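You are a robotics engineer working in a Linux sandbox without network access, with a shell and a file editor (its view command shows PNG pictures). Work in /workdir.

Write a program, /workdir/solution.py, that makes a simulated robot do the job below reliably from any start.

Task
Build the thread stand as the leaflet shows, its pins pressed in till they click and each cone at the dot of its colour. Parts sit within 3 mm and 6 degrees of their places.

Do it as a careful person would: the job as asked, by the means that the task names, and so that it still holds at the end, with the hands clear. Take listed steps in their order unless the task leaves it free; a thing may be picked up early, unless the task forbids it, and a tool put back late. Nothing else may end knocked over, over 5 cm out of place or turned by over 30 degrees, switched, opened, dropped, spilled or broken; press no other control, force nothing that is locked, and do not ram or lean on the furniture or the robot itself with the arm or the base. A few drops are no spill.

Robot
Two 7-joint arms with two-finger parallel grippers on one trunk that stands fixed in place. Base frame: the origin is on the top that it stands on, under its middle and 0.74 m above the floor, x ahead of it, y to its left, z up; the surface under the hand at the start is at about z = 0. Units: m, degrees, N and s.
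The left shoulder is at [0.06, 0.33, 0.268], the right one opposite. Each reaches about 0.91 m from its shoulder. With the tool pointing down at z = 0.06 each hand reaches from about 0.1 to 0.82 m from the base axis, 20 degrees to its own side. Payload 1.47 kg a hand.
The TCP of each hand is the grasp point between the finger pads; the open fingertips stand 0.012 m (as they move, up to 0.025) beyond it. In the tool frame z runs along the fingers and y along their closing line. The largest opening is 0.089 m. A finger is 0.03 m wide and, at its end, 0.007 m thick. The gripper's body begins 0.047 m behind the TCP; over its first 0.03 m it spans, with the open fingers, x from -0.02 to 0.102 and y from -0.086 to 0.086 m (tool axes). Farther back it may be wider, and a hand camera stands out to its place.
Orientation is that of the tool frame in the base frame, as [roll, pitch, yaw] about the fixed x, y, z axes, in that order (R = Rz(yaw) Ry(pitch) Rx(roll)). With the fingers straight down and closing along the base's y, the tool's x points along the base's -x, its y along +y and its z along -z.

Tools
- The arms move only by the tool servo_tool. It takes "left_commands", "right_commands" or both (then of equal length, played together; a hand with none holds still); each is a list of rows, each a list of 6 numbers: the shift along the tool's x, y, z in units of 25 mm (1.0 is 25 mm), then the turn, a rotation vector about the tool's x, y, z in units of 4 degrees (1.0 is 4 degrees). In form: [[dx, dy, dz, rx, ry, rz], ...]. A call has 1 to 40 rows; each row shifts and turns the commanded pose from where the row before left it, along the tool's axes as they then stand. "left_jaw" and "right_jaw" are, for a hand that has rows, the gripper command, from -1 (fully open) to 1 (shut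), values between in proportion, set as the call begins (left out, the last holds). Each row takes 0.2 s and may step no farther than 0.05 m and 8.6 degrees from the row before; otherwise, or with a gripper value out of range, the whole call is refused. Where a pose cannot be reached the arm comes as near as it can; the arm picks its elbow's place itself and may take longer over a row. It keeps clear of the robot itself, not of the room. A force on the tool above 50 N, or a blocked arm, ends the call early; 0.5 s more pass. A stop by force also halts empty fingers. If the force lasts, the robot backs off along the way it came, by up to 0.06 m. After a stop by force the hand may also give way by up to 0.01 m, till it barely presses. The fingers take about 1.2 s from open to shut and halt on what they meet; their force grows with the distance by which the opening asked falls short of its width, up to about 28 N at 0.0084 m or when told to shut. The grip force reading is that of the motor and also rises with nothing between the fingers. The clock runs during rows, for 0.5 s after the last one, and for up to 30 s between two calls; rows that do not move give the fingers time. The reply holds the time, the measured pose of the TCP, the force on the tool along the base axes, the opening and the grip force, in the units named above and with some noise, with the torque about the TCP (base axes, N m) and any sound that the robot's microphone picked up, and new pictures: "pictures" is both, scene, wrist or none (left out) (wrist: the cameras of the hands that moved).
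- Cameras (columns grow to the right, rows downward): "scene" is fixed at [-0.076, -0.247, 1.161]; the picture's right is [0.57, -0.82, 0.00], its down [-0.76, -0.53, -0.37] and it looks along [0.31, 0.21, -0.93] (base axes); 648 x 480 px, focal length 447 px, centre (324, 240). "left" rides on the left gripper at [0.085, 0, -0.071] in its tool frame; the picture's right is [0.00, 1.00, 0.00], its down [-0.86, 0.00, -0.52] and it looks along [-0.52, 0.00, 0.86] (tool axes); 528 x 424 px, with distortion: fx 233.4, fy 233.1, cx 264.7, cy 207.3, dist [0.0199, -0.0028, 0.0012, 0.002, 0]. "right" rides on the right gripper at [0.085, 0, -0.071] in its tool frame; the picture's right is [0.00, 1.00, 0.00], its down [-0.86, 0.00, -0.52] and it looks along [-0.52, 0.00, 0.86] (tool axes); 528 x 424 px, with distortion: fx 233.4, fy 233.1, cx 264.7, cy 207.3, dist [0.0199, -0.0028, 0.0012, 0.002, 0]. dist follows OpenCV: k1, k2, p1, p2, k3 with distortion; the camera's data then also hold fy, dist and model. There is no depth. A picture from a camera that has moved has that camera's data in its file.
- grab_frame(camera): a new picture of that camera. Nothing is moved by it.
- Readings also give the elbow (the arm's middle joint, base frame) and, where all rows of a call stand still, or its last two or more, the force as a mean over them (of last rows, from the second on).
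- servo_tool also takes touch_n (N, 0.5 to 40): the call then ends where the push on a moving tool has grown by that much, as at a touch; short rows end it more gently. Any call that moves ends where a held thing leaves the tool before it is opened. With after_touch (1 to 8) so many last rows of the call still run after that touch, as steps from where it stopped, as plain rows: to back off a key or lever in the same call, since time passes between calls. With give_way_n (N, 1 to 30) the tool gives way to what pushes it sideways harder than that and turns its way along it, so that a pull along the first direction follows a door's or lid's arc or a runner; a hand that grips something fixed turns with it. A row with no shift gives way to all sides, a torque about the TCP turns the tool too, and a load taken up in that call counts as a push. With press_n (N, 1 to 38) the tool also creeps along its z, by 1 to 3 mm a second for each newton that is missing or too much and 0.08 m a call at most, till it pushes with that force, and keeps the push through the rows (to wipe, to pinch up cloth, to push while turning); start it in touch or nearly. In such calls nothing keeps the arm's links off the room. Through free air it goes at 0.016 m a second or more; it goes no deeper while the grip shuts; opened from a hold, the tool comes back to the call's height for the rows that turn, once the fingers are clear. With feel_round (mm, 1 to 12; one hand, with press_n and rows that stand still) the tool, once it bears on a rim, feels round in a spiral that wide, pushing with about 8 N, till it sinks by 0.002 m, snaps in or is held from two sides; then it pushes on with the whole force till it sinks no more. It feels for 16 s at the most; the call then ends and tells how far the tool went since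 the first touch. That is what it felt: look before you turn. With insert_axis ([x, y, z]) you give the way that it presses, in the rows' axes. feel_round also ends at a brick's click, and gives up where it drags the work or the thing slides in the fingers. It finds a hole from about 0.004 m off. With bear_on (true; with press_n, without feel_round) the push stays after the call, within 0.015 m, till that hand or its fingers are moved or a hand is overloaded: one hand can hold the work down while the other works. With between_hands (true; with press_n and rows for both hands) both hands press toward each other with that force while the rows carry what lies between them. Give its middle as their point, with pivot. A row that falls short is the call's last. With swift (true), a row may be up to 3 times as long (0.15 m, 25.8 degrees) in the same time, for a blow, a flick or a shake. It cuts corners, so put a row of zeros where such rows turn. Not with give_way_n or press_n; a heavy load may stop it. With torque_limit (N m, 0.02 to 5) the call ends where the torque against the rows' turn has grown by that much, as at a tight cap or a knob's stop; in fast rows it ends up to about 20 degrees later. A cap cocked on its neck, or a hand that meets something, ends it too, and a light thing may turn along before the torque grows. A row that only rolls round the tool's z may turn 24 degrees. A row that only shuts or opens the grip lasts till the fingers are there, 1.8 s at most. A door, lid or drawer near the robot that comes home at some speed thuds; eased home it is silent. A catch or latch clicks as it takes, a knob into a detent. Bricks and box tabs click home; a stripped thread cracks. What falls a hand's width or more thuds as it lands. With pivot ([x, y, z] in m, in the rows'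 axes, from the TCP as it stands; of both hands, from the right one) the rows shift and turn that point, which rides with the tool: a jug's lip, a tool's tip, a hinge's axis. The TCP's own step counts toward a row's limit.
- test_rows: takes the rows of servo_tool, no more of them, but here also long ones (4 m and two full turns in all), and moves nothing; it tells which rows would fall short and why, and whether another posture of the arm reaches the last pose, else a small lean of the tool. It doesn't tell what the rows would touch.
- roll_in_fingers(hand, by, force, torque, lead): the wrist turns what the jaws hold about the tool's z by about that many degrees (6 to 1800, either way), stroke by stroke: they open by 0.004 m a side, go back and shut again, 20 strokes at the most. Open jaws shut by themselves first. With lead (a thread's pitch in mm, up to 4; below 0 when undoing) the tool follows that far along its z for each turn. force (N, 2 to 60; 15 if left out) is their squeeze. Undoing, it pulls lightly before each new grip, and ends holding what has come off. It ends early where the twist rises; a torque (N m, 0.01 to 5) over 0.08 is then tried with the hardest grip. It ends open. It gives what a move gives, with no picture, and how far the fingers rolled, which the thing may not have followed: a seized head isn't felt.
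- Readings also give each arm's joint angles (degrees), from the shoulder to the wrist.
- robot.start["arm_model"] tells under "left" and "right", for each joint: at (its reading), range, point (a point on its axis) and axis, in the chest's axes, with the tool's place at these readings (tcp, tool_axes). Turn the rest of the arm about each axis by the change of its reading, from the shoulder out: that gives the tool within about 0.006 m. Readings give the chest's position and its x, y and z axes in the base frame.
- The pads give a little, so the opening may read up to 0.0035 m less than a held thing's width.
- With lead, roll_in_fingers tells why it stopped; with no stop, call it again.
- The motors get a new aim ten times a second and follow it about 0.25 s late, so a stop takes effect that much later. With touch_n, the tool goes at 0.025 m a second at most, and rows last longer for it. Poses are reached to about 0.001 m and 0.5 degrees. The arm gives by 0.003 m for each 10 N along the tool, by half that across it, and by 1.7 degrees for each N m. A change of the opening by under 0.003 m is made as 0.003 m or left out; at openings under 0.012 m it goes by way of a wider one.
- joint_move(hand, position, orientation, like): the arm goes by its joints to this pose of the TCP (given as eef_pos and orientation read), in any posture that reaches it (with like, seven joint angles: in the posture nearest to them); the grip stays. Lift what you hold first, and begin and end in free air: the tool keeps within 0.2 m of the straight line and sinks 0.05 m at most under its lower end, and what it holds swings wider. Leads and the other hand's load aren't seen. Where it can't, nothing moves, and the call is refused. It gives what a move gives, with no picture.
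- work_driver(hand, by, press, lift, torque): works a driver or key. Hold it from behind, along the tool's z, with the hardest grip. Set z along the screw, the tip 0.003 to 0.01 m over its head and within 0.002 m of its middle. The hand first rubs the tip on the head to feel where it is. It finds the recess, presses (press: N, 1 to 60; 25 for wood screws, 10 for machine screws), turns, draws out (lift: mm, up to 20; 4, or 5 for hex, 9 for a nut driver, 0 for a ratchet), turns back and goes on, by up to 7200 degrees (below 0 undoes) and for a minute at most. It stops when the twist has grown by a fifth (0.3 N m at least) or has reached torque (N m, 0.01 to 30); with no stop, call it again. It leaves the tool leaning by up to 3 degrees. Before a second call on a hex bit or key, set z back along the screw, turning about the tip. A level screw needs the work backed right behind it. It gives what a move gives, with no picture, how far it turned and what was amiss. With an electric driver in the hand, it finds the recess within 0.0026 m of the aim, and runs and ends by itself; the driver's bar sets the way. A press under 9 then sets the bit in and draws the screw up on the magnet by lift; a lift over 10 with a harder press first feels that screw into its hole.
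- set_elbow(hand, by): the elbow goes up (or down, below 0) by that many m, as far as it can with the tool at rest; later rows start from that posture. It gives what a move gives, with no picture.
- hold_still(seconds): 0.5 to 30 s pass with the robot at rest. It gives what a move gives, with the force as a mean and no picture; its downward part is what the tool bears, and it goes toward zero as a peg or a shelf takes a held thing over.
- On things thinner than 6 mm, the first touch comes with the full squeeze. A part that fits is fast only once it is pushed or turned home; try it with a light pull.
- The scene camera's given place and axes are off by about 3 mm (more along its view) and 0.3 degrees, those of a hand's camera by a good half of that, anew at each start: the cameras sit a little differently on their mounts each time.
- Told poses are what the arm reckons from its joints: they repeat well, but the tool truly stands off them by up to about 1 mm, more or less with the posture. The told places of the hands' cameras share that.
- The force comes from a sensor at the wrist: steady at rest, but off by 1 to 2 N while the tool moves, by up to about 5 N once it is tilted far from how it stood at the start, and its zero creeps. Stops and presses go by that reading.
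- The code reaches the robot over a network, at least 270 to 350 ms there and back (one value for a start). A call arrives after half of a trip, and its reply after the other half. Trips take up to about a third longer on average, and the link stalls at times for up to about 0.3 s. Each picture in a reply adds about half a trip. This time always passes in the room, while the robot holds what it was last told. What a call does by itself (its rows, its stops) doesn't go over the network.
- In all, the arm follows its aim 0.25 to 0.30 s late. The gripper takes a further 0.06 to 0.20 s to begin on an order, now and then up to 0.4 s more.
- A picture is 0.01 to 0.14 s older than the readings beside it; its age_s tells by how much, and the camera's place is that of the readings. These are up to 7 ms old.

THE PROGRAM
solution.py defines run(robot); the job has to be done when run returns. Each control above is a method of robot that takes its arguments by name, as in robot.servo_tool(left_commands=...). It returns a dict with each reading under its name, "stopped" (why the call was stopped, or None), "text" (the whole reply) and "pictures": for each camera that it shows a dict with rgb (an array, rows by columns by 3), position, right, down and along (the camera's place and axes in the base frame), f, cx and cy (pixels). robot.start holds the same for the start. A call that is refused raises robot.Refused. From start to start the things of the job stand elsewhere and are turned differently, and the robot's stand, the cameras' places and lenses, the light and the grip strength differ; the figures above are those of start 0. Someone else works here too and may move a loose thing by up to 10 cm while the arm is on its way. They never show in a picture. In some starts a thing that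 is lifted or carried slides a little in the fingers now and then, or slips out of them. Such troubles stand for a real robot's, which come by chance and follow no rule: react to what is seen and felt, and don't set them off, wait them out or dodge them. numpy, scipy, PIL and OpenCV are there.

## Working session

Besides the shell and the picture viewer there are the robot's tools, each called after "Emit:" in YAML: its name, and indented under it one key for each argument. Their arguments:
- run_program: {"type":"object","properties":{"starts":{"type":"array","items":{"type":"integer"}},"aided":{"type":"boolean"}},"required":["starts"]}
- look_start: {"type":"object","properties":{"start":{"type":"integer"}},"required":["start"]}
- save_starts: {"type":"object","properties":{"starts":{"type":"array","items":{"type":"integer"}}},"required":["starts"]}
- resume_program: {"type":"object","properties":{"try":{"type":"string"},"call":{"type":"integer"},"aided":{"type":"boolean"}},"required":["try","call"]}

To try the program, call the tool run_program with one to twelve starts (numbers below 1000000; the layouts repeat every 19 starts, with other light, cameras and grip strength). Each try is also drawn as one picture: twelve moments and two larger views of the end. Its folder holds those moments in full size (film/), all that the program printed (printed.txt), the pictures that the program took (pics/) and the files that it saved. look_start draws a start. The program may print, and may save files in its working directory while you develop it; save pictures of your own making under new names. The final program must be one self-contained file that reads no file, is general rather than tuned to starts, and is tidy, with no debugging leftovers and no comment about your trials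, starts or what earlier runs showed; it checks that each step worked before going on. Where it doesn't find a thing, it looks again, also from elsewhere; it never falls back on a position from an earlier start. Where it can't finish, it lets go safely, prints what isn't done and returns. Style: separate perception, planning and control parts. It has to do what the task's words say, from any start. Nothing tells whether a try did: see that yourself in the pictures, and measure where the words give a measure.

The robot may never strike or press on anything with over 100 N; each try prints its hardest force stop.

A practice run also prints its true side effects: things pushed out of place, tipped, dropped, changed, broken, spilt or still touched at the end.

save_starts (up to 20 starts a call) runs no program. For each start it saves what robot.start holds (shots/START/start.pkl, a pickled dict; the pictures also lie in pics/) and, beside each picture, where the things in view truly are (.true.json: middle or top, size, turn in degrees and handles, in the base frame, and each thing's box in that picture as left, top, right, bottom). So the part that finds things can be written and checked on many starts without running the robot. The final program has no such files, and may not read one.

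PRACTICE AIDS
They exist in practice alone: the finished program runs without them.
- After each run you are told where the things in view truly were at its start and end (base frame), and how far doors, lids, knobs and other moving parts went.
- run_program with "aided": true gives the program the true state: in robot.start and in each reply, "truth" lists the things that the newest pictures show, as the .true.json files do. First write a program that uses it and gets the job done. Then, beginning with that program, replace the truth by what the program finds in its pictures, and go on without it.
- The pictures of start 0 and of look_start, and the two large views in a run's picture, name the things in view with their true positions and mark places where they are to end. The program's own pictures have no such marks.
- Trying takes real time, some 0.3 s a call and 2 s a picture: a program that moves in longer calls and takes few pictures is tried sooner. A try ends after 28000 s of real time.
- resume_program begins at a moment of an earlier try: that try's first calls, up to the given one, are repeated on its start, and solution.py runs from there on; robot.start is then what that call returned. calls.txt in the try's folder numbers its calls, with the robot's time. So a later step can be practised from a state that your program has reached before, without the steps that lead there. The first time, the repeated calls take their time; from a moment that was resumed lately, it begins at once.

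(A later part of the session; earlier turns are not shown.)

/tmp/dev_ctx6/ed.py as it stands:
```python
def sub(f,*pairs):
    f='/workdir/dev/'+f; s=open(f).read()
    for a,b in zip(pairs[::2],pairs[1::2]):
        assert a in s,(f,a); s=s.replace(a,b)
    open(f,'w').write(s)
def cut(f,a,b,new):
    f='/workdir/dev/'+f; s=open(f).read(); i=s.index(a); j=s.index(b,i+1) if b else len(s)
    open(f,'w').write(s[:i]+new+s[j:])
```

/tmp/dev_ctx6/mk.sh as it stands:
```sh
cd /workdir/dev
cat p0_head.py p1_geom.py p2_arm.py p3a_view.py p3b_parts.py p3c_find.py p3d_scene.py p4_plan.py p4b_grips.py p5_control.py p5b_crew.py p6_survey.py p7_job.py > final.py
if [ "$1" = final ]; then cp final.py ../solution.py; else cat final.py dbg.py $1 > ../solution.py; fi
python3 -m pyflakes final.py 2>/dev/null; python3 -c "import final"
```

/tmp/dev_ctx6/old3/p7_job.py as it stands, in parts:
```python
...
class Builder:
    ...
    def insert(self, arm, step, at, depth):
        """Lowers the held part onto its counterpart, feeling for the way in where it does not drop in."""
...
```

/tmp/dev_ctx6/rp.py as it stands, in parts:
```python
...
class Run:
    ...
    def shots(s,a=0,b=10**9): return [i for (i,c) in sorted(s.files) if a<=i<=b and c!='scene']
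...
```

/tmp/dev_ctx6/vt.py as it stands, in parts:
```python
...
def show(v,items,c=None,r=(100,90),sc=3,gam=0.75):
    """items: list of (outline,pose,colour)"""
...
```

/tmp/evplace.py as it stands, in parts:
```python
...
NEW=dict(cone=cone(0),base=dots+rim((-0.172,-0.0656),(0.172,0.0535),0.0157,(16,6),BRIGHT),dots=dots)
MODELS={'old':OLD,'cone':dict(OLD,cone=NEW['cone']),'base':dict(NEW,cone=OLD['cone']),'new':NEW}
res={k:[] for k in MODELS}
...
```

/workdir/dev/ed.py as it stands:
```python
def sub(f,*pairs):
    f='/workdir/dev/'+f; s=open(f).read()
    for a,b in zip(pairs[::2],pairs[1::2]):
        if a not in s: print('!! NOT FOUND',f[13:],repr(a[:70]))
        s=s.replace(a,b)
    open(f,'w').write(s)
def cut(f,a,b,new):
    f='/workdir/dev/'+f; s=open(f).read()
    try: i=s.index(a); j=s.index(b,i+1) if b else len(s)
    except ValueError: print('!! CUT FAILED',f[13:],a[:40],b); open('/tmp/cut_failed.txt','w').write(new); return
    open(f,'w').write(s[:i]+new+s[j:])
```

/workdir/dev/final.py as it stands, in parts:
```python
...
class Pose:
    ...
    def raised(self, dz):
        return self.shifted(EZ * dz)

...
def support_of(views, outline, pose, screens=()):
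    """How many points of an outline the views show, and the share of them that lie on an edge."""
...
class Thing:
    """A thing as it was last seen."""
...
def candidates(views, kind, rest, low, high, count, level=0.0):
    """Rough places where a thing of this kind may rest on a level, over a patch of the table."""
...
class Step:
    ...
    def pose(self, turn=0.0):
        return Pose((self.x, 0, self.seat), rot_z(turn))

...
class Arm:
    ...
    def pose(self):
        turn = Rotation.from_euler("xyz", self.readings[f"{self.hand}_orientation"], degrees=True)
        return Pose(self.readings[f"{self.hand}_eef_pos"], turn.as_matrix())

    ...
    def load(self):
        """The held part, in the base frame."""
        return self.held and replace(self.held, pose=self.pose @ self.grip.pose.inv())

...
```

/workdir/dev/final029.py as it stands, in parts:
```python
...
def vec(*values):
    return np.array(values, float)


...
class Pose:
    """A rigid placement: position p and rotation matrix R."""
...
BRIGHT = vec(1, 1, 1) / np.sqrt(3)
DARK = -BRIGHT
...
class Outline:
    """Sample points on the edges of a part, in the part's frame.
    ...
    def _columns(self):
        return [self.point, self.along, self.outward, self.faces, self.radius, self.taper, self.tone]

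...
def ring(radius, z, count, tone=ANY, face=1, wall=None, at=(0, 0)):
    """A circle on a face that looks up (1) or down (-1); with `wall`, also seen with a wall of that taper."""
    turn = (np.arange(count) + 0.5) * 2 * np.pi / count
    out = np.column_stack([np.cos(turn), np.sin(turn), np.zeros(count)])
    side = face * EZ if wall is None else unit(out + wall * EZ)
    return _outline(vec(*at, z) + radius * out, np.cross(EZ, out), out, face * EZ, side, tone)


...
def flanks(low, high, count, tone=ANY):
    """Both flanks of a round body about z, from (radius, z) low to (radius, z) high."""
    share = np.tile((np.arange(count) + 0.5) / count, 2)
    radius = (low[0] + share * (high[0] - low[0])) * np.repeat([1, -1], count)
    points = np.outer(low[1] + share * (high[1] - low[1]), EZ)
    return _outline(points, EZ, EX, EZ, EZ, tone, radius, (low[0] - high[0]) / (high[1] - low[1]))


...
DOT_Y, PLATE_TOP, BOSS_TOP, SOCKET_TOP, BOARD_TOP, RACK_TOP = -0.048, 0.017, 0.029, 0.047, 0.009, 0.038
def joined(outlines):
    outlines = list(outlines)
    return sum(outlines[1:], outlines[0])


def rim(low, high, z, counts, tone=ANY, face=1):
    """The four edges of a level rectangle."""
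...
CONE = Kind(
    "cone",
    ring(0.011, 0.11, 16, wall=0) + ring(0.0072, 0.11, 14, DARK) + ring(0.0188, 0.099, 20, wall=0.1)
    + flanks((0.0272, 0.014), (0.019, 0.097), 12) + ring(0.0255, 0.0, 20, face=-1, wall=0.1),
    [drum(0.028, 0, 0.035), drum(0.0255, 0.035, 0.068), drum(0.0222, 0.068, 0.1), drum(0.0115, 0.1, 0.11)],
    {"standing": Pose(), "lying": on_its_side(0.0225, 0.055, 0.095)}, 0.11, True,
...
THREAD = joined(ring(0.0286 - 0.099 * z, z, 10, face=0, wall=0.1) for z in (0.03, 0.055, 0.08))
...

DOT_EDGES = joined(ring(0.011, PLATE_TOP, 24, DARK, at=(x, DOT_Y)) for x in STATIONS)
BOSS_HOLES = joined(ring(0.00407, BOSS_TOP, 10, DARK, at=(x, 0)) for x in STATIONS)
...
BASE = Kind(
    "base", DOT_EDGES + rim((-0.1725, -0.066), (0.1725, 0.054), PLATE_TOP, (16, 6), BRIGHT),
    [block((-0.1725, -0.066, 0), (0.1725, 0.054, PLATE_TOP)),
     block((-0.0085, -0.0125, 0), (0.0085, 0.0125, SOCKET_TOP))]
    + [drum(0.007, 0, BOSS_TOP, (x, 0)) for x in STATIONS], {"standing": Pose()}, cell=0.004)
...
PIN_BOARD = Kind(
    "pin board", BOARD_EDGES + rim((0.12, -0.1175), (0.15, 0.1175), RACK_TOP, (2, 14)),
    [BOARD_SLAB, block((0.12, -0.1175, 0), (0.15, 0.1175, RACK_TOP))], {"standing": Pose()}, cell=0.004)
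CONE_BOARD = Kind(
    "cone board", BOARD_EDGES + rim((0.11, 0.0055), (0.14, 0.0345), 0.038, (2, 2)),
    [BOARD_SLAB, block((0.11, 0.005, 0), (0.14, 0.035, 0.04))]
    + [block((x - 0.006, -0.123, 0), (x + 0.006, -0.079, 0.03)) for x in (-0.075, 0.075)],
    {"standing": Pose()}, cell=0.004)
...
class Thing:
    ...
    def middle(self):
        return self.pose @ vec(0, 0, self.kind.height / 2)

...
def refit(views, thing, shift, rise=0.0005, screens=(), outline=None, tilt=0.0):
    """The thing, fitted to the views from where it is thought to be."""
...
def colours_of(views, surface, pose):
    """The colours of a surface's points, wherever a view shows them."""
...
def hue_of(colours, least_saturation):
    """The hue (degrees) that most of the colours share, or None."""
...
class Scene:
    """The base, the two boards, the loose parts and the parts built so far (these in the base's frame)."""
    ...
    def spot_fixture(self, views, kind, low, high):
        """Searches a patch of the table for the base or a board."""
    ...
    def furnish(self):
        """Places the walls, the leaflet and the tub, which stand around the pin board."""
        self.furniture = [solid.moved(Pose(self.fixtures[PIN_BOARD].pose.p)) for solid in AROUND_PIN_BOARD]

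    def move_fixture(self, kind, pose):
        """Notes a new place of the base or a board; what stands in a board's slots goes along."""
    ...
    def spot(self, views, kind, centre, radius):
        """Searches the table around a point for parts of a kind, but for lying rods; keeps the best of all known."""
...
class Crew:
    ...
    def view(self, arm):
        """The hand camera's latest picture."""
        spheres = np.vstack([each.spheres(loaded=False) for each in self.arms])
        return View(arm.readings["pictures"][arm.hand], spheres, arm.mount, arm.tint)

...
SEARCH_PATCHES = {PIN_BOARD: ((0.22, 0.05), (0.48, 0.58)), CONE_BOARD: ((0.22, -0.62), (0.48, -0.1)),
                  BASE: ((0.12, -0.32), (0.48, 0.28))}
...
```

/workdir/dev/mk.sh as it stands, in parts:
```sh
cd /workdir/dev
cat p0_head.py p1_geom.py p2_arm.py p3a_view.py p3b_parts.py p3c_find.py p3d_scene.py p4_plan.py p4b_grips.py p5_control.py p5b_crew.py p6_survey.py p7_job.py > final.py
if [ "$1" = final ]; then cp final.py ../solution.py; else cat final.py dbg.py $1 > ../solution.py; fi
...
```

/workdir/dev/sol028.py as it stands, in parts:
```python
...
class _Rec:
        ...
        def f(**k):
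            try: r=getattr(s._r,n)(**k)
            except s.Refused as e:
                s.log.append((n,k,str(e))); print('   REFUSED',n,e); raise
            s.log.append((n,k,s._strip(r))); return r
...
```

```bash
cd /workdir/dev; cp final029.py /tmp/old_final.py; python3 - <<'E'
from ed import *
sub('p3b_parts.py','''    ring(0.011, 0.11, 16, wall=0) + ring(0.0072, 0.11, 14, DARK) + ring(0.0188, 0.099, 20, wall=0.1)
    + flanks((0.0272, 0.014), (0.019, 0.097), 12) + ring(0.0255, 0.0, 20, face=-1, wall=0.1),
''','''    ring(0.0105, 0.11, 16, wall=0) + ring(0.0072, 0.11, 14, DARK) + ring(0.0189, 0.098, 20, wall=0.1)
    + flanks((0.0277, 0.0134), (0.019, 0.0964), 12) + ring(0.0278, 0.0122, 20, face=0, wall=0.1)
    + ring(0.0255, 0.0, 20, face=-1, wall=-0.5),
''',
'joined(ring(0.011, PLATE_TOP, 24, DARK, at=(x, DOT_Y))','joined(ring(0.01085, PLATE_TOP, 24, DARK, at=(x, DOT_Y))',
'DOT_EDGES + rim((-0.1725, -0.066), (0.1725, 0.054), PLATE_TOP, (16, 6), BRIGHT),','DOT_EDGES + rim((-0.172, -0.0656), (0.172, 0.0535), 0.0157, (16, 6), BRIGHT),')
E
sh mk.sh final; grep -n "class Step" -A62 p4b_grips.py p4_plan.py | cut -d- -f3- | cut -c1-130
cat > /tmp/evfind.py <<'E'
import glob,importlib.util,sys
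spec=importlib.util.spec_from_file_location('oldf','/tmp/old_final.py'); O=importlib.util.module_from_spec(spec); sys.modules['oldf']=O; spec.loader.exec_module(O)
OLD=(O.CONE.outline,O.BASE.outline); NEW=(CONE.outline,BASE.outline)
conv=lambda o: Outline(*o._columns())
seen=set()
for d in sorted(glob.glob('/workdir/runs/02[23]_*')):
    lay=int(d.split('start')[1])%19
    if lay in seen or lay%2!=PART: continue
    seen.add(lay); R=Run(d.split('/')[-1]); T=R.text
    m=re.search(r'#(\d+) adjust_board cone board \[([^\]]*)\]',T); n=int(m[1]); p=np.array(m[2].split(),float)/1e3
    n0=int(re.search(r'#(\d+) adjust_board pin board',T)[1]); pb=np.array(re.search(r'adjust_board pin board \[([^\]]*)\]',T)[1].split(),float)/1e3
    views=[R.view(i) for i in R.shots(n0+1,n)]
    nb=int(re.search(r'#(\d+) spot_fixture base \[',T)[1]); bv=[R.view(i,c) for (i,c) in sorted(R.files) if i<=nb and c!='scene']
    for v in bv: v.pose=v.told
    s=f'{lay:2d} '
    for M in (OLD,NEW):
        CONE.outline,BASE.outline=map(conv,M)
        sc=Scene(); ok=sc.spot_fixture(bv,BASE,*map(np.array,SEARCH_PATCHES[BASE]))
        sup=max(refit([v],sc.fixtures[BASE],.004,.004).support for v in bv) if ok else 0
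        sc.move_fixture(PIN_BOARD,Pose(pb)); sc.move_fixture(CONE_BOARD,Pose(p)); sc.furnish(); sc._dot_hue_of=lambda v,c: hue_of(colours_of(v,THREAD,c.pose),.3)
        sc.spot(views,CONE,p-vec(.07,0,0),.33)
        s+=f'| base {sup:.2f} '+' '.join(f'{t.rest[:2]}{t.support:.2f}' for t in sorted([t for t in sc.loose if t.kind is CONE],key=lambda t:round(t.middle[1],2)))+' '
    print(s,flush=True)
E
cd ..; for k in 0 1; do (echo "PART=$k"; cat /tmp/evfind.py) > /tmp/evfind$k.py; done; cat dev/py
```

```text
p4b_grips.py:12:class Step:
    """One part's place on the base: its foot's height when seated, and when it first meets what it goes on.

    A part with a `drop` is let go that far above its seat."""
    kind: Kind
    x: float
    seat: float
    mouth: float
    hue: float = None
    drop: float = 0.0

    @property
    def depth(self):
        return self.mouth - self.seat - self.drop

    @property
    def is_tight(self):
        return self.kind in (PIN, MAST, GUIDE)

    def pose(self, turn=0.0):
        return Pose((self.x, 0, self.seat), rot_z(turn))

    def __str__(self):
        return self.kind.name + (f" {STATIONS.index(self.x) + 1}" if self.x in STATIONS else "")


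def building_steps(dot_hues):
    """The leaflet's order. A pad is let go where the palm stops it, and slides down the rest of its pin."""
    return ([Step(PIN, x, 0.017, BOSS_TOP) for x in STATIONS]
            + [Step(PAD, x, 0.017, 0.114, drop=0.03) for x in STATIONS]
            + [Step(HOLDER, x, 0.029, 0.114) for x in STATIONS]
            + [Step(CONE, x, 0.025, 0.114, hue) for x, hue in zip(STATIONS, dot_hues)]
            + [Step(MAST, 0, 0.017, SOCKET_TOP), Step(GUIDE, 0, 0.201, 0.217)])


@dataclass(eq=False)
class Hold:
    """A place where the finger pads may take a part, in the part's frame; a final one serves to build it in."""
    point: tuple
    width: float
    across: np.ndarray = None
    cost: float = 0.0
    is_final: bool = True


HOLDS = {
    PIN: [Hold((0, 0, 0.052), 0.009), Hold((0, 0, 0.075), 0.009, cost=1)]
         + [Hold((0, 0, z), 0.009, is_final=False) for z in (0.016, 0.032)],
    PAD: [Hold((0, 0, 0.004), 0.054)],
    HOLDER: [Hold((0, 0, 0.029), 0.033), Hold((0, 0, 0.02), 0.034, cost=1)],
    CONE: [Hold((0, 0, 0.082), 0.042), Hold((0, 0, 0.066), 0.046, cost=1), Hold((0, 0, 0.035), 0.052, is_final=False)],
    MAST: [Hold((0, 0, 0.158), 0.008, EX), Hold((0, 0, 0.158), 0.016, EY, 1)]
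          + [Hold((0, 0, z), width, across, cost, False)
             for z, cost in ((0.1, 0), (0.05, 1)) for width, across in ((0.008, EX), (0.016, EY))],
    GUIDE: [Hold((0, 0, 0.024), 0.025, EY)]
           + [Hold((side * x, 0, 0.022), width, across, cost, False) for side in (-1, 1)
              for x, cost in ((0.045, 0), (0.09, 2)) for width, across in ((0.025, EY), (0.008, EZ))]}


@dataclass
class Grip:
    """The tool's pose in a part's frame; `play` is how much wider than the part the fingers come to it."""
    hold: Hold
#!/bin/sh
# usage: dev/py <<'E' ... E   (runs with rp imported)
(echo "import sys; sys.path.insert(0,'/workdir/dev')"; echo "from rp import *"; cat) > /tmp/_s.py; cd /workdir; python3 /tmp/_s.py "$@"
```

```bash
cd /workdir; for k in 0 1; do (echo "import sys; sys.path.insert(0,'/workdir/dev')"; echo "from rp import *"; cat /tmp/evfind$k.py) > /tmp/ef$k.py; python3 /tmp/ef$k.py > /tmp/ef$k.txt 2>&1 & done; wait; cat /tmp/ef0.txt /tmp/ef1.txt
```

```text
10 | base 1.00 st0.79 st0.84 st0.81 st0.84 | base 1.00 st0.95 st0.91 st0.91 st0.93 
12 | base 0.94 st0.88 st0.84 st0.84 st0.80 | base 0.99 st0.94 st0.89 st0.90 st0.86 
14 | base 0.87 st0.84 st0.83 st0.81 st0.83 | base 0.96 st0.91 st0.90 st0.86 st0.89 
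16 | base 0.94 st0.79 st0.81 st0.80 st0.82 | base 0.99 st0.88 st0.90 st0.90 st0.89 
18 | base 0.99 st0.84 st0.86 st0.81 st0.81 | base 0.99 st0.91 st0.91 st0.86 st0.86 
 0 | base 0.96 ly0.85 st0.79 st0.78 st0.79 | base 0.99 ly0.82 st0.92 st0.89 st0.88 
 2 | base 0.90 st0.88 st0.86 st0.81 st0.87 | base 0.97 st0.94 st0.91 st0.90 st0.94 
 4 | base 0.99 st0.82 st0.82 st0.88 st0.83 | base 0.99 st0.92 st0.91 st0.95 st0.94 
 6 | base 0.92 st0.83 st0.83 st0.79 st0.83 | base 0.98 st0.91 st0.90 st0.89 st0.94 
 8 | base 1.00 st0.83 st0.84 st0.83 st0.87 | base 1.00 st0.93 st0.94 st0.91 st0.96 
11 | base 0.97 st0.81 st0.81 st0.74 st0.81 | base 0.99 st0.86 st0.85 st0.80 st0.87 
13 | base 1.00 st0.71 st0.79 st0.74 st0.72 | base 1.00 st0.76 st0.87 st0.78 st0.75 
15 | base 0.93 st0.82 st0.84 st0.82 ly0.89 | base 0.98 st0.92 st0.93 st0.91 ly0.87 
17 | base 0.92 st0.78 st0.79 st0.83 st0.82 | base 0.98 st0.84 st0.85 st0.87 st0.86 
 1 | base 0.92 st0.84 st0.85 st0.80 st0.85 | base 0.98 st0.91 st0.92 st0.89 st0.91 
 3 | base 0.93 st0.87 st0.86 st0.84 st0.86 | base 0.99 st0.96 st0.92 st0.91 st0.97 
 5 | base 0.92 st0.84 st0.86 st0.80 ly0.84 | base 0.99 st0.90 st0.91 st0.86 ly0.79 
 7 | base 1.00 st0.85 st0.84 st0.86 st0.83 | base 1.00 st0.94 st0.92 st0.94 st0.90 
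 9 | base 0.92 st0.85 st0.85 st0.88 st0.81 | base 0.98 st0.95 st0.95 st0.95 st0.89 
```

```bash
cd /workdir; dev/py <<'E'
import glob
out=[]
parts=[CONE.outline[a:b] for a,b in ((0,16),(16,30),(30,50),(50,74),(74,94),(94,114))]
S=[];F=[]
for d in sorted(glob.glob('/workdir/runs/02[2378]_*')):
    R=Run(d.split('/')[-1]); m=re.findall(r'#(\d+) (?:sight|take) cone/ly \[([^\]]*)\]',R.text)[:3]
    if len(m)<3: continue
    views=[R.view(int(n)) for n,_ in m]; p=np.array(m[1][1].split(),float)/1e3
    c=candidates(views[:1],CONE,'lying',p[:2]-.01,p[:2]+.01,2)
    if not c: continue
    t=c[0]; t=replace(t,pose=t.pose.raised(p[2]-t.middle[2])); t=refit(views[:2],t,.004,.001,tilt=.02)
    S.append([support_of(views,o,t.pose).support for o in parts]+[t.support,t.middle[2]])
    F.append([[support_of(views,ring(r,z,40,face=-1,wall=-.5),t.pose).support for r in (.0245,.025,.0255,.026,.0265)] for z in (-.001,0,.001)])
    if len(out)<4: out.append(show(views[1],[(CONE.outline,t.pose,(255,0,255))],c=t.middle,r=(100,100),sc=3))
np.set_printoptions(precision=3); print(np.array(S)); print(np.mean(F,0))
cv2.imwrite('/workdir/view/a.png',np.hstack(out[:3]))
E
```

```text
[[0.633 0.    0.854 0.791 0.324 0.481 0.655 0.022]
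 [0.393 0.    0.585 0.74  0.576 0.55  0.694 0.023]
 [0.925 0.    0.731 0.859 0.231 0.627 0.754 0.022]
 [0.133 0.    0.131 0.353 0.291 0.443 0.371 0.03 ]
 [0.567 0.    0.585 0.766 0.485 0.293 0.655 0.024]
 [0.383 0.    0.804 0.679 0.54  0.585 0.682 0.022]
 [0.503 0.    0.702 0.718 0.662 0.617 0.717 0.021]
 [0.95  0.    0.782 0.789 0.274 0.723 0.807 0.023]]
[[0.379 0.337 0.343 0.351 0.354]
 [0.487 0.534 0.542 0.503 0.467]
 [0.337 0.348 0.381 0.412 0.431]]
```

View /workdir/view/a.png

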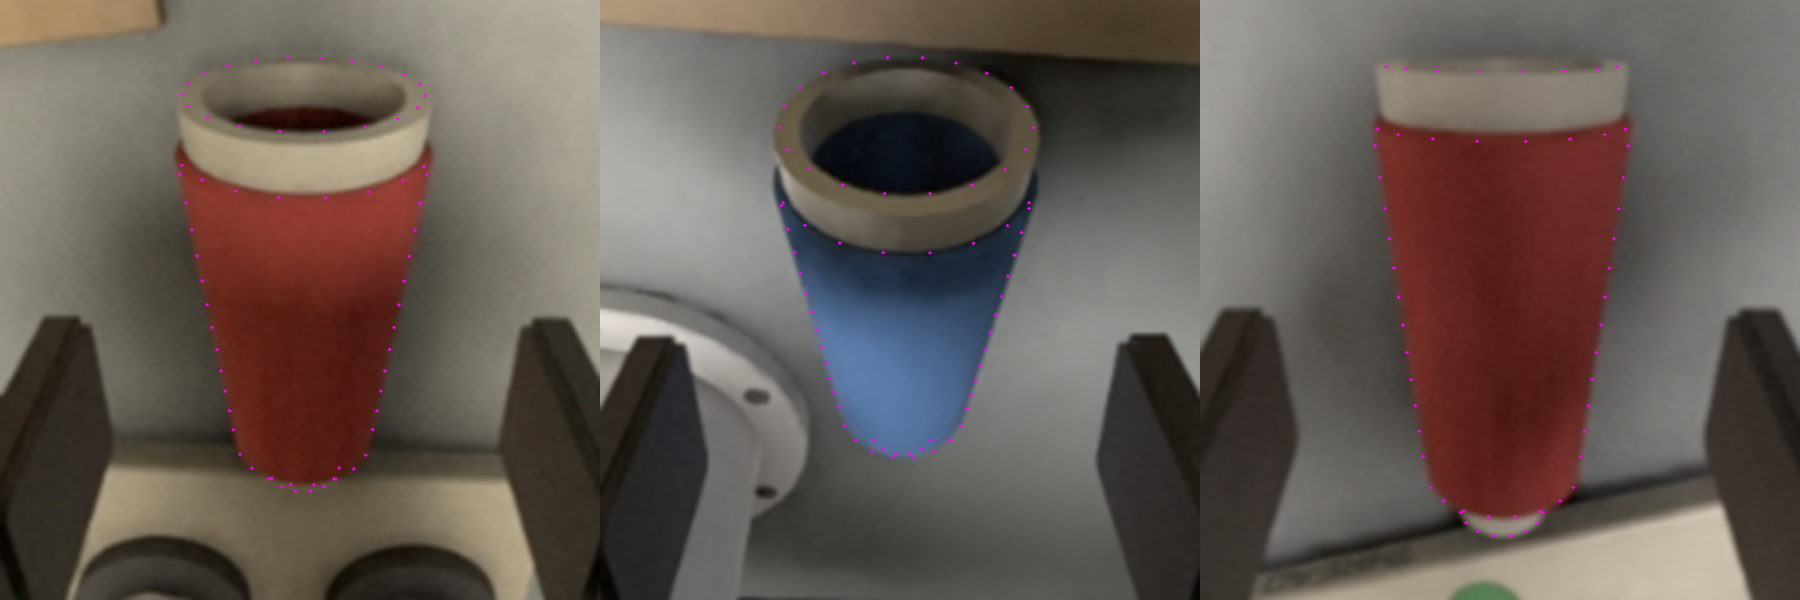

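```bash
cd /workdir; dev/py <<'E'
import glob
np.set_printoptions(precision=3)
def model(r,z,rf=.0255): return (ring(0.0105, 0.11, 16, wall=0) + ring(0.0072, 0.11, 14, DARK) + ring(0.0189, 0.098, 20, wall=0.1)
    + flanks((0.0277, 0.0134), (0.019, 0.0964), 12) + ring(r, z, 20, face=0, wall=0.1) + ring(rf, 0.0, 20, face=-1, wall=-0.5))
old=ring(0.011, 0.11, 16, wall=0) + ring(0.0072, 0.11, 14, DARK) + ring(0.0188, 0.099, 20, wall=0.1)+ flanks((0.0272, 0.014), (0.019, 0.097), 12) + ring(0.0255, 0.0, 20, face=-1, wall=0.1)
L=[]
for d in sorted(glob.glob('/workdir/runs/02[012378]_*')):
    R=Run(d.split('/')[-1]); m=re.findall(r'#(\d+) (?:sight|take) cone/ly \[([^\]]*)\]',R.text)[:3]
    if len(m)<3: continue
    views=[R.view(int(n)) for n,_ in m]; p=np.array(m[1][1].split(),float)/1e3
    CONE.outline=old
    c=candidates(views[:1],CONE,'lying',p[:2]-.01,p[:2]+.01,2)
    if not c: continue
    t=c[0]; t=replace(t,pose=t.pose.raised(p[2]-t.middle[2])); t=refit(views[:2],t,.004,.001,tilt=.02)
    if t.support>.55: L.append((views,t))
St=[(v,Thing(CONE,Pose((*p[:2],0.009 if p[2]>.06 else 0)))) for _,v,p in pickle.load(open('/tmp/conecases.pkl','rb'))[::3]]
for name,o in [('old',old)]+[(a,model(*a)) for a in ((.0278,.0122),(.0274,.011),(.027,.010),(.0267,.009),(.027,.010,.026),(.027,.010,.025))]:
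    CONE.outline=o; s=''
    for C in (L,St):
        F=[refit(v,refit(v,t,.003,.001,tilt=.02),.002,.001,tilt=.02) for v,t in C]
        s+=f' | n{len(C)} sup {np.mean([f.support for f in F]):.3f} min {min(f.support for f in F):.2f} z {np.mean([f.middle[2]-t.middle[2] for f,(v,t) in zip(F,C)])*1e3:.2f} ax {np.mean([(f.middle-t.middle)@t.pose.axis for f,(v,t) in zip(F,C)])*1e3:.2f}'
    print(name,s)
E
```

```text
old  | n12 sup 0.771 min 0.64 z -0.04 ax 0.17 | n27 sup 0.745 min 0.68 z 0.52 ax 0.52
(0.0278, 0.0122)  | n12 sup 0.694 min 0.58 z -0.66 ax 0.54 | n27 sup 0.875 min 0.77 z 0.63 ax 0.63
(0.0274, 0.011)  | n12 sup 0.692 min 0.58 z -0.69 ax 0.48 | n27 sup 0.871 min 0.77 z 0.64 ax 0.64
(0.027, 0.01)  | n12 sup 0.701 min 0.58 z -0.72 ax 0.51 | n27 sup 0.865 min 0.76 z 0.64 ax 0.64
(0.0267, 0.009)  | n12 sup 0.719 min 0.59 z -0.62 ax 0.67 | n27 sup 0.860 min 0.76 z 0.64 ax 0.64
(0.027, 0.01, 0.026)  | n12 sup 0.748 min 0.60 z -0.73 ax 0.70 | n27 sup 0.865 min 0.76 z 0.64 ax 0.64
(0.027, 0.01, 0.025)  | n12 sup 0.683 min 0.55 z -0.69 ax 0.36 | n27 sup 0.865 min 0.76 z 0.64 ax 0.64
```

```bash
cd /workdir; dev/py <<'E'
import glob
np.set_printoptions(precision=3)
def model(r,z,rf=.0255,zf=0,inner=None):
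    o=(ring(0.0105, 0.11, 16, wall=0) + ring(0.0072, 0.11, 14, DARK) + ring(0.0189, 0.098, 20, wall=0.1)
    + flanks((0.0277, 0.0134), (0.019, 0.0964), 12) + ring(r, z, 20, face=0, wall=0.1) + ring(rf, zf, 20, face=-1, wall=-0.5))
    return o+ring(inner,zf,14,face=-1) if inner else o
old=ring(0.011, 0.11, 16, wall=0) + ring(0.0072, 0.11, 14, DARK) + ring(0.0188, 0.099, 20, wall=0.1)+ flanks((0.0272, 0.014), (0.019, 0.097), 12) + ring(0.0255, 0.0, 20, face=-1, wall=0.1)
L=[]
for d in sorted(glob.glob('/workdir/runs/02[012378]_*')):
    R=Run(d.split('/')[-1]); m=re.findall(r'#(\d+) (?:sight|take) cone/ly \[([^\]]*)\]',R.text)[:3]
    if len(m)<3: continue
    views=[R.view(int(n)) for n,_ in m]; p=np.array(m[1][1].split(),float)/1e3
    CONE.outline=old
    c=candidates(views[:1],CONE,'lying',p[:2]-.01,p[:2]+.01,2)
    if not c: continue
    t=c[0]; t=replace(t,pose=t.pose.raised(p[2]-t.middle[2])); t=refit(views[:2],t,.004,.001,tilt=.02)
    if t.support>.55: L.append((views,t))
best=None
for a in [(r,z,rf) for r,z in ((.027,.010),(.0268,.0092),(.0265,.0085)) for rf in (.026,.0265,.027,.0275)]:
    CONE.outline=model(*a)
    F=[refit(v,refit(v,t,.003,.001,tilt=.02),.002,.001,tilt=.02) for v,t in L]; s=np.mean([f.support for f in F])
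    print(a,f'sup {s:.3f} min {min(f.support for f in F):.2f} z {np.mean([f.middle[2] for f in F])*1e3:.2f} ax {np.mean([(f.middle-t.middle)@t.pose.axis for f,(v,t) in zip(F,L)])*1e3:.2f}')
    if not best or s>best[0]: best=(s,a,F)
o=model(*best[1])
cv2.imwrite('/workdir/view/a.png',np.hstack([show(v[1],[(o,f.pose,(255,0,255))],c=f.middle,r=(80,100),sc=3) for (v,t),f in list(zip(L,best[2]))[1:12:3]]))
E
```

```text
(0.027, 0.01, 0.026) sup 0.748 min 0.60 z 23.06 ax 0.70
(0.027, 0.01, 0.0265) sup 0.773 min 0.61 z 22.87 ax 1.00
(0.027, 0.01, 0.027) sup 0.749 min 0.60 z 22.65 ax 1.30
(0.027, 0.01, 0.0275) sup 0.711 min 0.62 z 22.46 ax 1.50
(0.0268, 0.0092, 0.026) sup 0.766 min 0.60 z 23.12 ax 0.76
(0.0268, 0.0092, 0.0265) sup 0.782 min 0.59 z 22.91 ax 1.06
(0.0268, 0.0092, 0.027) sup 0.754 min 0.61 z 22.65 ax 1.39
(0.0268, 0.0092, 0.0275) sup 0.718 min 0.60 z 22.46 ax 1.60
(0.0265, 0.0085, 0.026) sup 0.757 min 0.58 z 23.19 ax 0.81
(0.0265, 0.0085, 0.0265) sup 0.760 min 0.58 z 22.96 ax 1.13
(0.0265, 0.0085, 0.027) sup 0.734 min 0.58 z 22.70 ax 1.47
(0.0265, 0.0085, 0.0275) sup 0.699 min 0.58 z 22.50 ax 1.77
```

View /workdir/view/a.png

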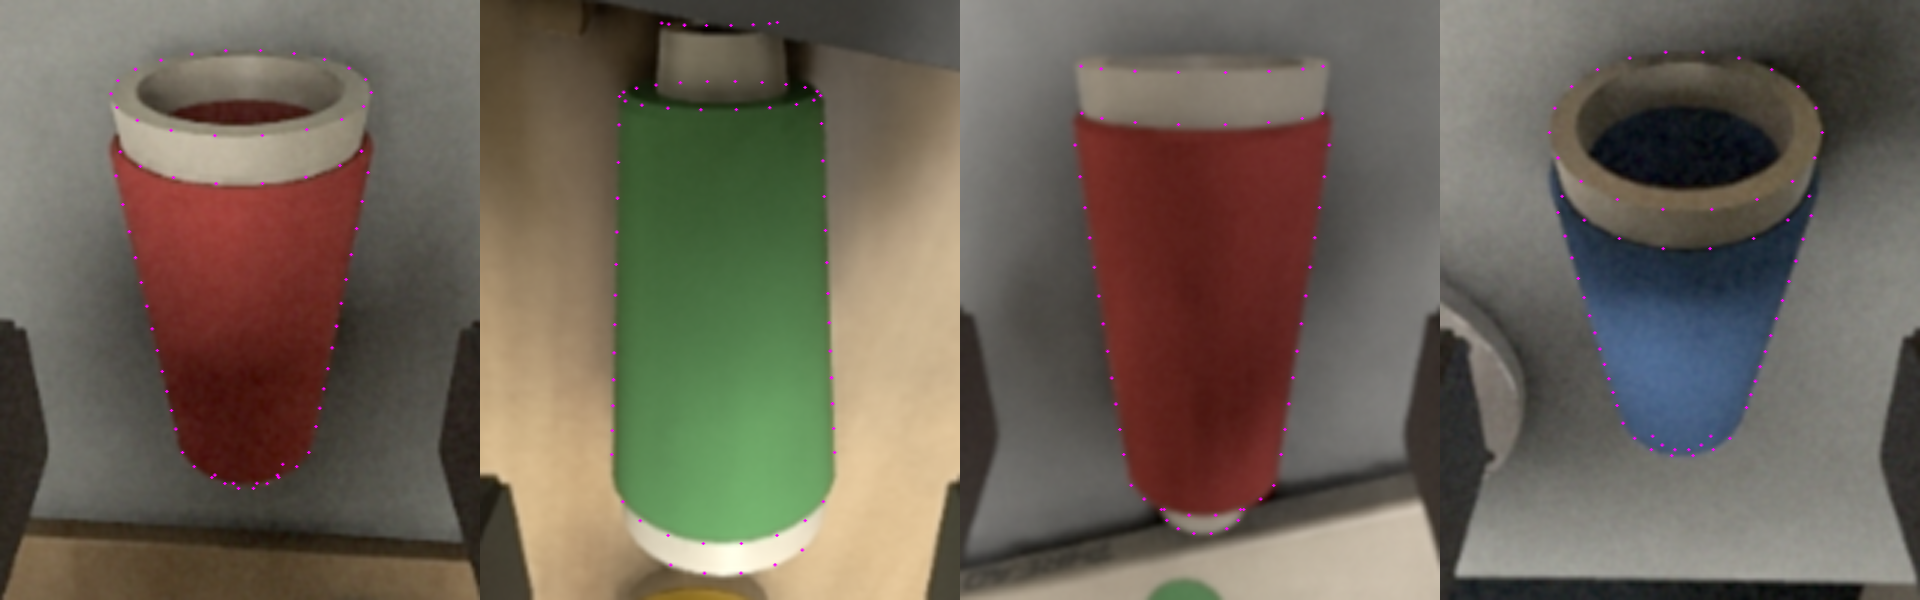

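```bash
cd /workdir/dev; python3 - <<'E'
from ed import *
sub('p3b_parts.py','ring(0.0278, 0.0122, 20, face=0, wall=0.1)','ring(0.0269, 0.0096, 20, face=0, wall=0.1)','ring(0.0255, 0.0, 20, face=-1, wall=-0.5)','ring(0.0263, 0.0, 20, face=-1, wall=-0.5)')
E
sh mk.sh final; cd ..; python3 - <<'E'
s=open('/tmp/evplace.py').read()
s=s.replace("MODELS={'old':OLD,'cone':dict(OLD,cone=NEW['cone']),'base':dict(NEW,cone=OLD['cone']),'new':NEW}","MODELS={'now':OLD}")
open('/tmp/evplace2.py','w').write("import sys; sys.path.insert(0,'/workdir/dev')\nfrom rp import *\n"+s)
E
python3 /tmp/evplace2.py > /tmp/ep.txt 2>&1 & python3 /tmp/ef1.py > /tmp/ef1.txt 2>&1; python3 /tmp/ef0.py > /tmp/ef0.txt 2>&1; wait; cat /tmp/ep.txt; cat /tmp/ef0.txt /tmp/ef1.txt | cut -d'|' -f1,3
```

```text
now 74 mean [ 0.1  -0.13 -0.77  0.08  0.78  0.96  0.14  0.77  0.08 -0.08] 
      sd [0.78 0.54 0.95 0.83 0.07 0.05 0.51 0.64 0.75 0.57] r95 1.64 max 2.55
10 | base 1.00 st0.92 st0.90 st0.90 st0.92 
12 | base 0.99 st0.93 st0.88 st0.89 st0.87 
14 | base 0.96 st0.90 st0.89 st0.85 st0.86 
16 | base 0.99 st0.86 st0.89 st0.90 st0.88 
18 | base 0.99 st0.90 st0.90 st0.86 st0.86 
 0 | base 0.99 ly0.84 st0.90 st0.87 st0.87 
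 2 | base 0.97 st0.93 st0.90 st0.89 st0.93 
 4 | base 0.99 st0.90 st0.89 st0.94 st0.93 
 6 | base 0.98 st0.90 st0.89 st0.88 st0.93 
 8 | base 1.00 st0.92 st0.92 st0.90 st0.95 
11 | base 0.99 st0.86 st0.85 st0.79 st0.87 
13 | base 1.00 st0.75 st0.84 st0.77 st0.76 
15 | base 0.98 st0.91 st0.91 st0.89 ly0.87 
17 | base 0.98 st0.84 st0.83 st0.89 st0.87 
 1 | base 0.98 st0.91 st0.91 st0.88 st0.90 
 3 | base 0.99 st0.95 st0.91 st0.90 st0.93 
 5 | base 0.99 st0.90 st0.90 st0.86 ly0.81 
 7 | base 1.00 st0.92 st0.91 st0.93 st0.90 
 9 | base 0.98 st0.93 st0.94 st0.95 st0.90 
```

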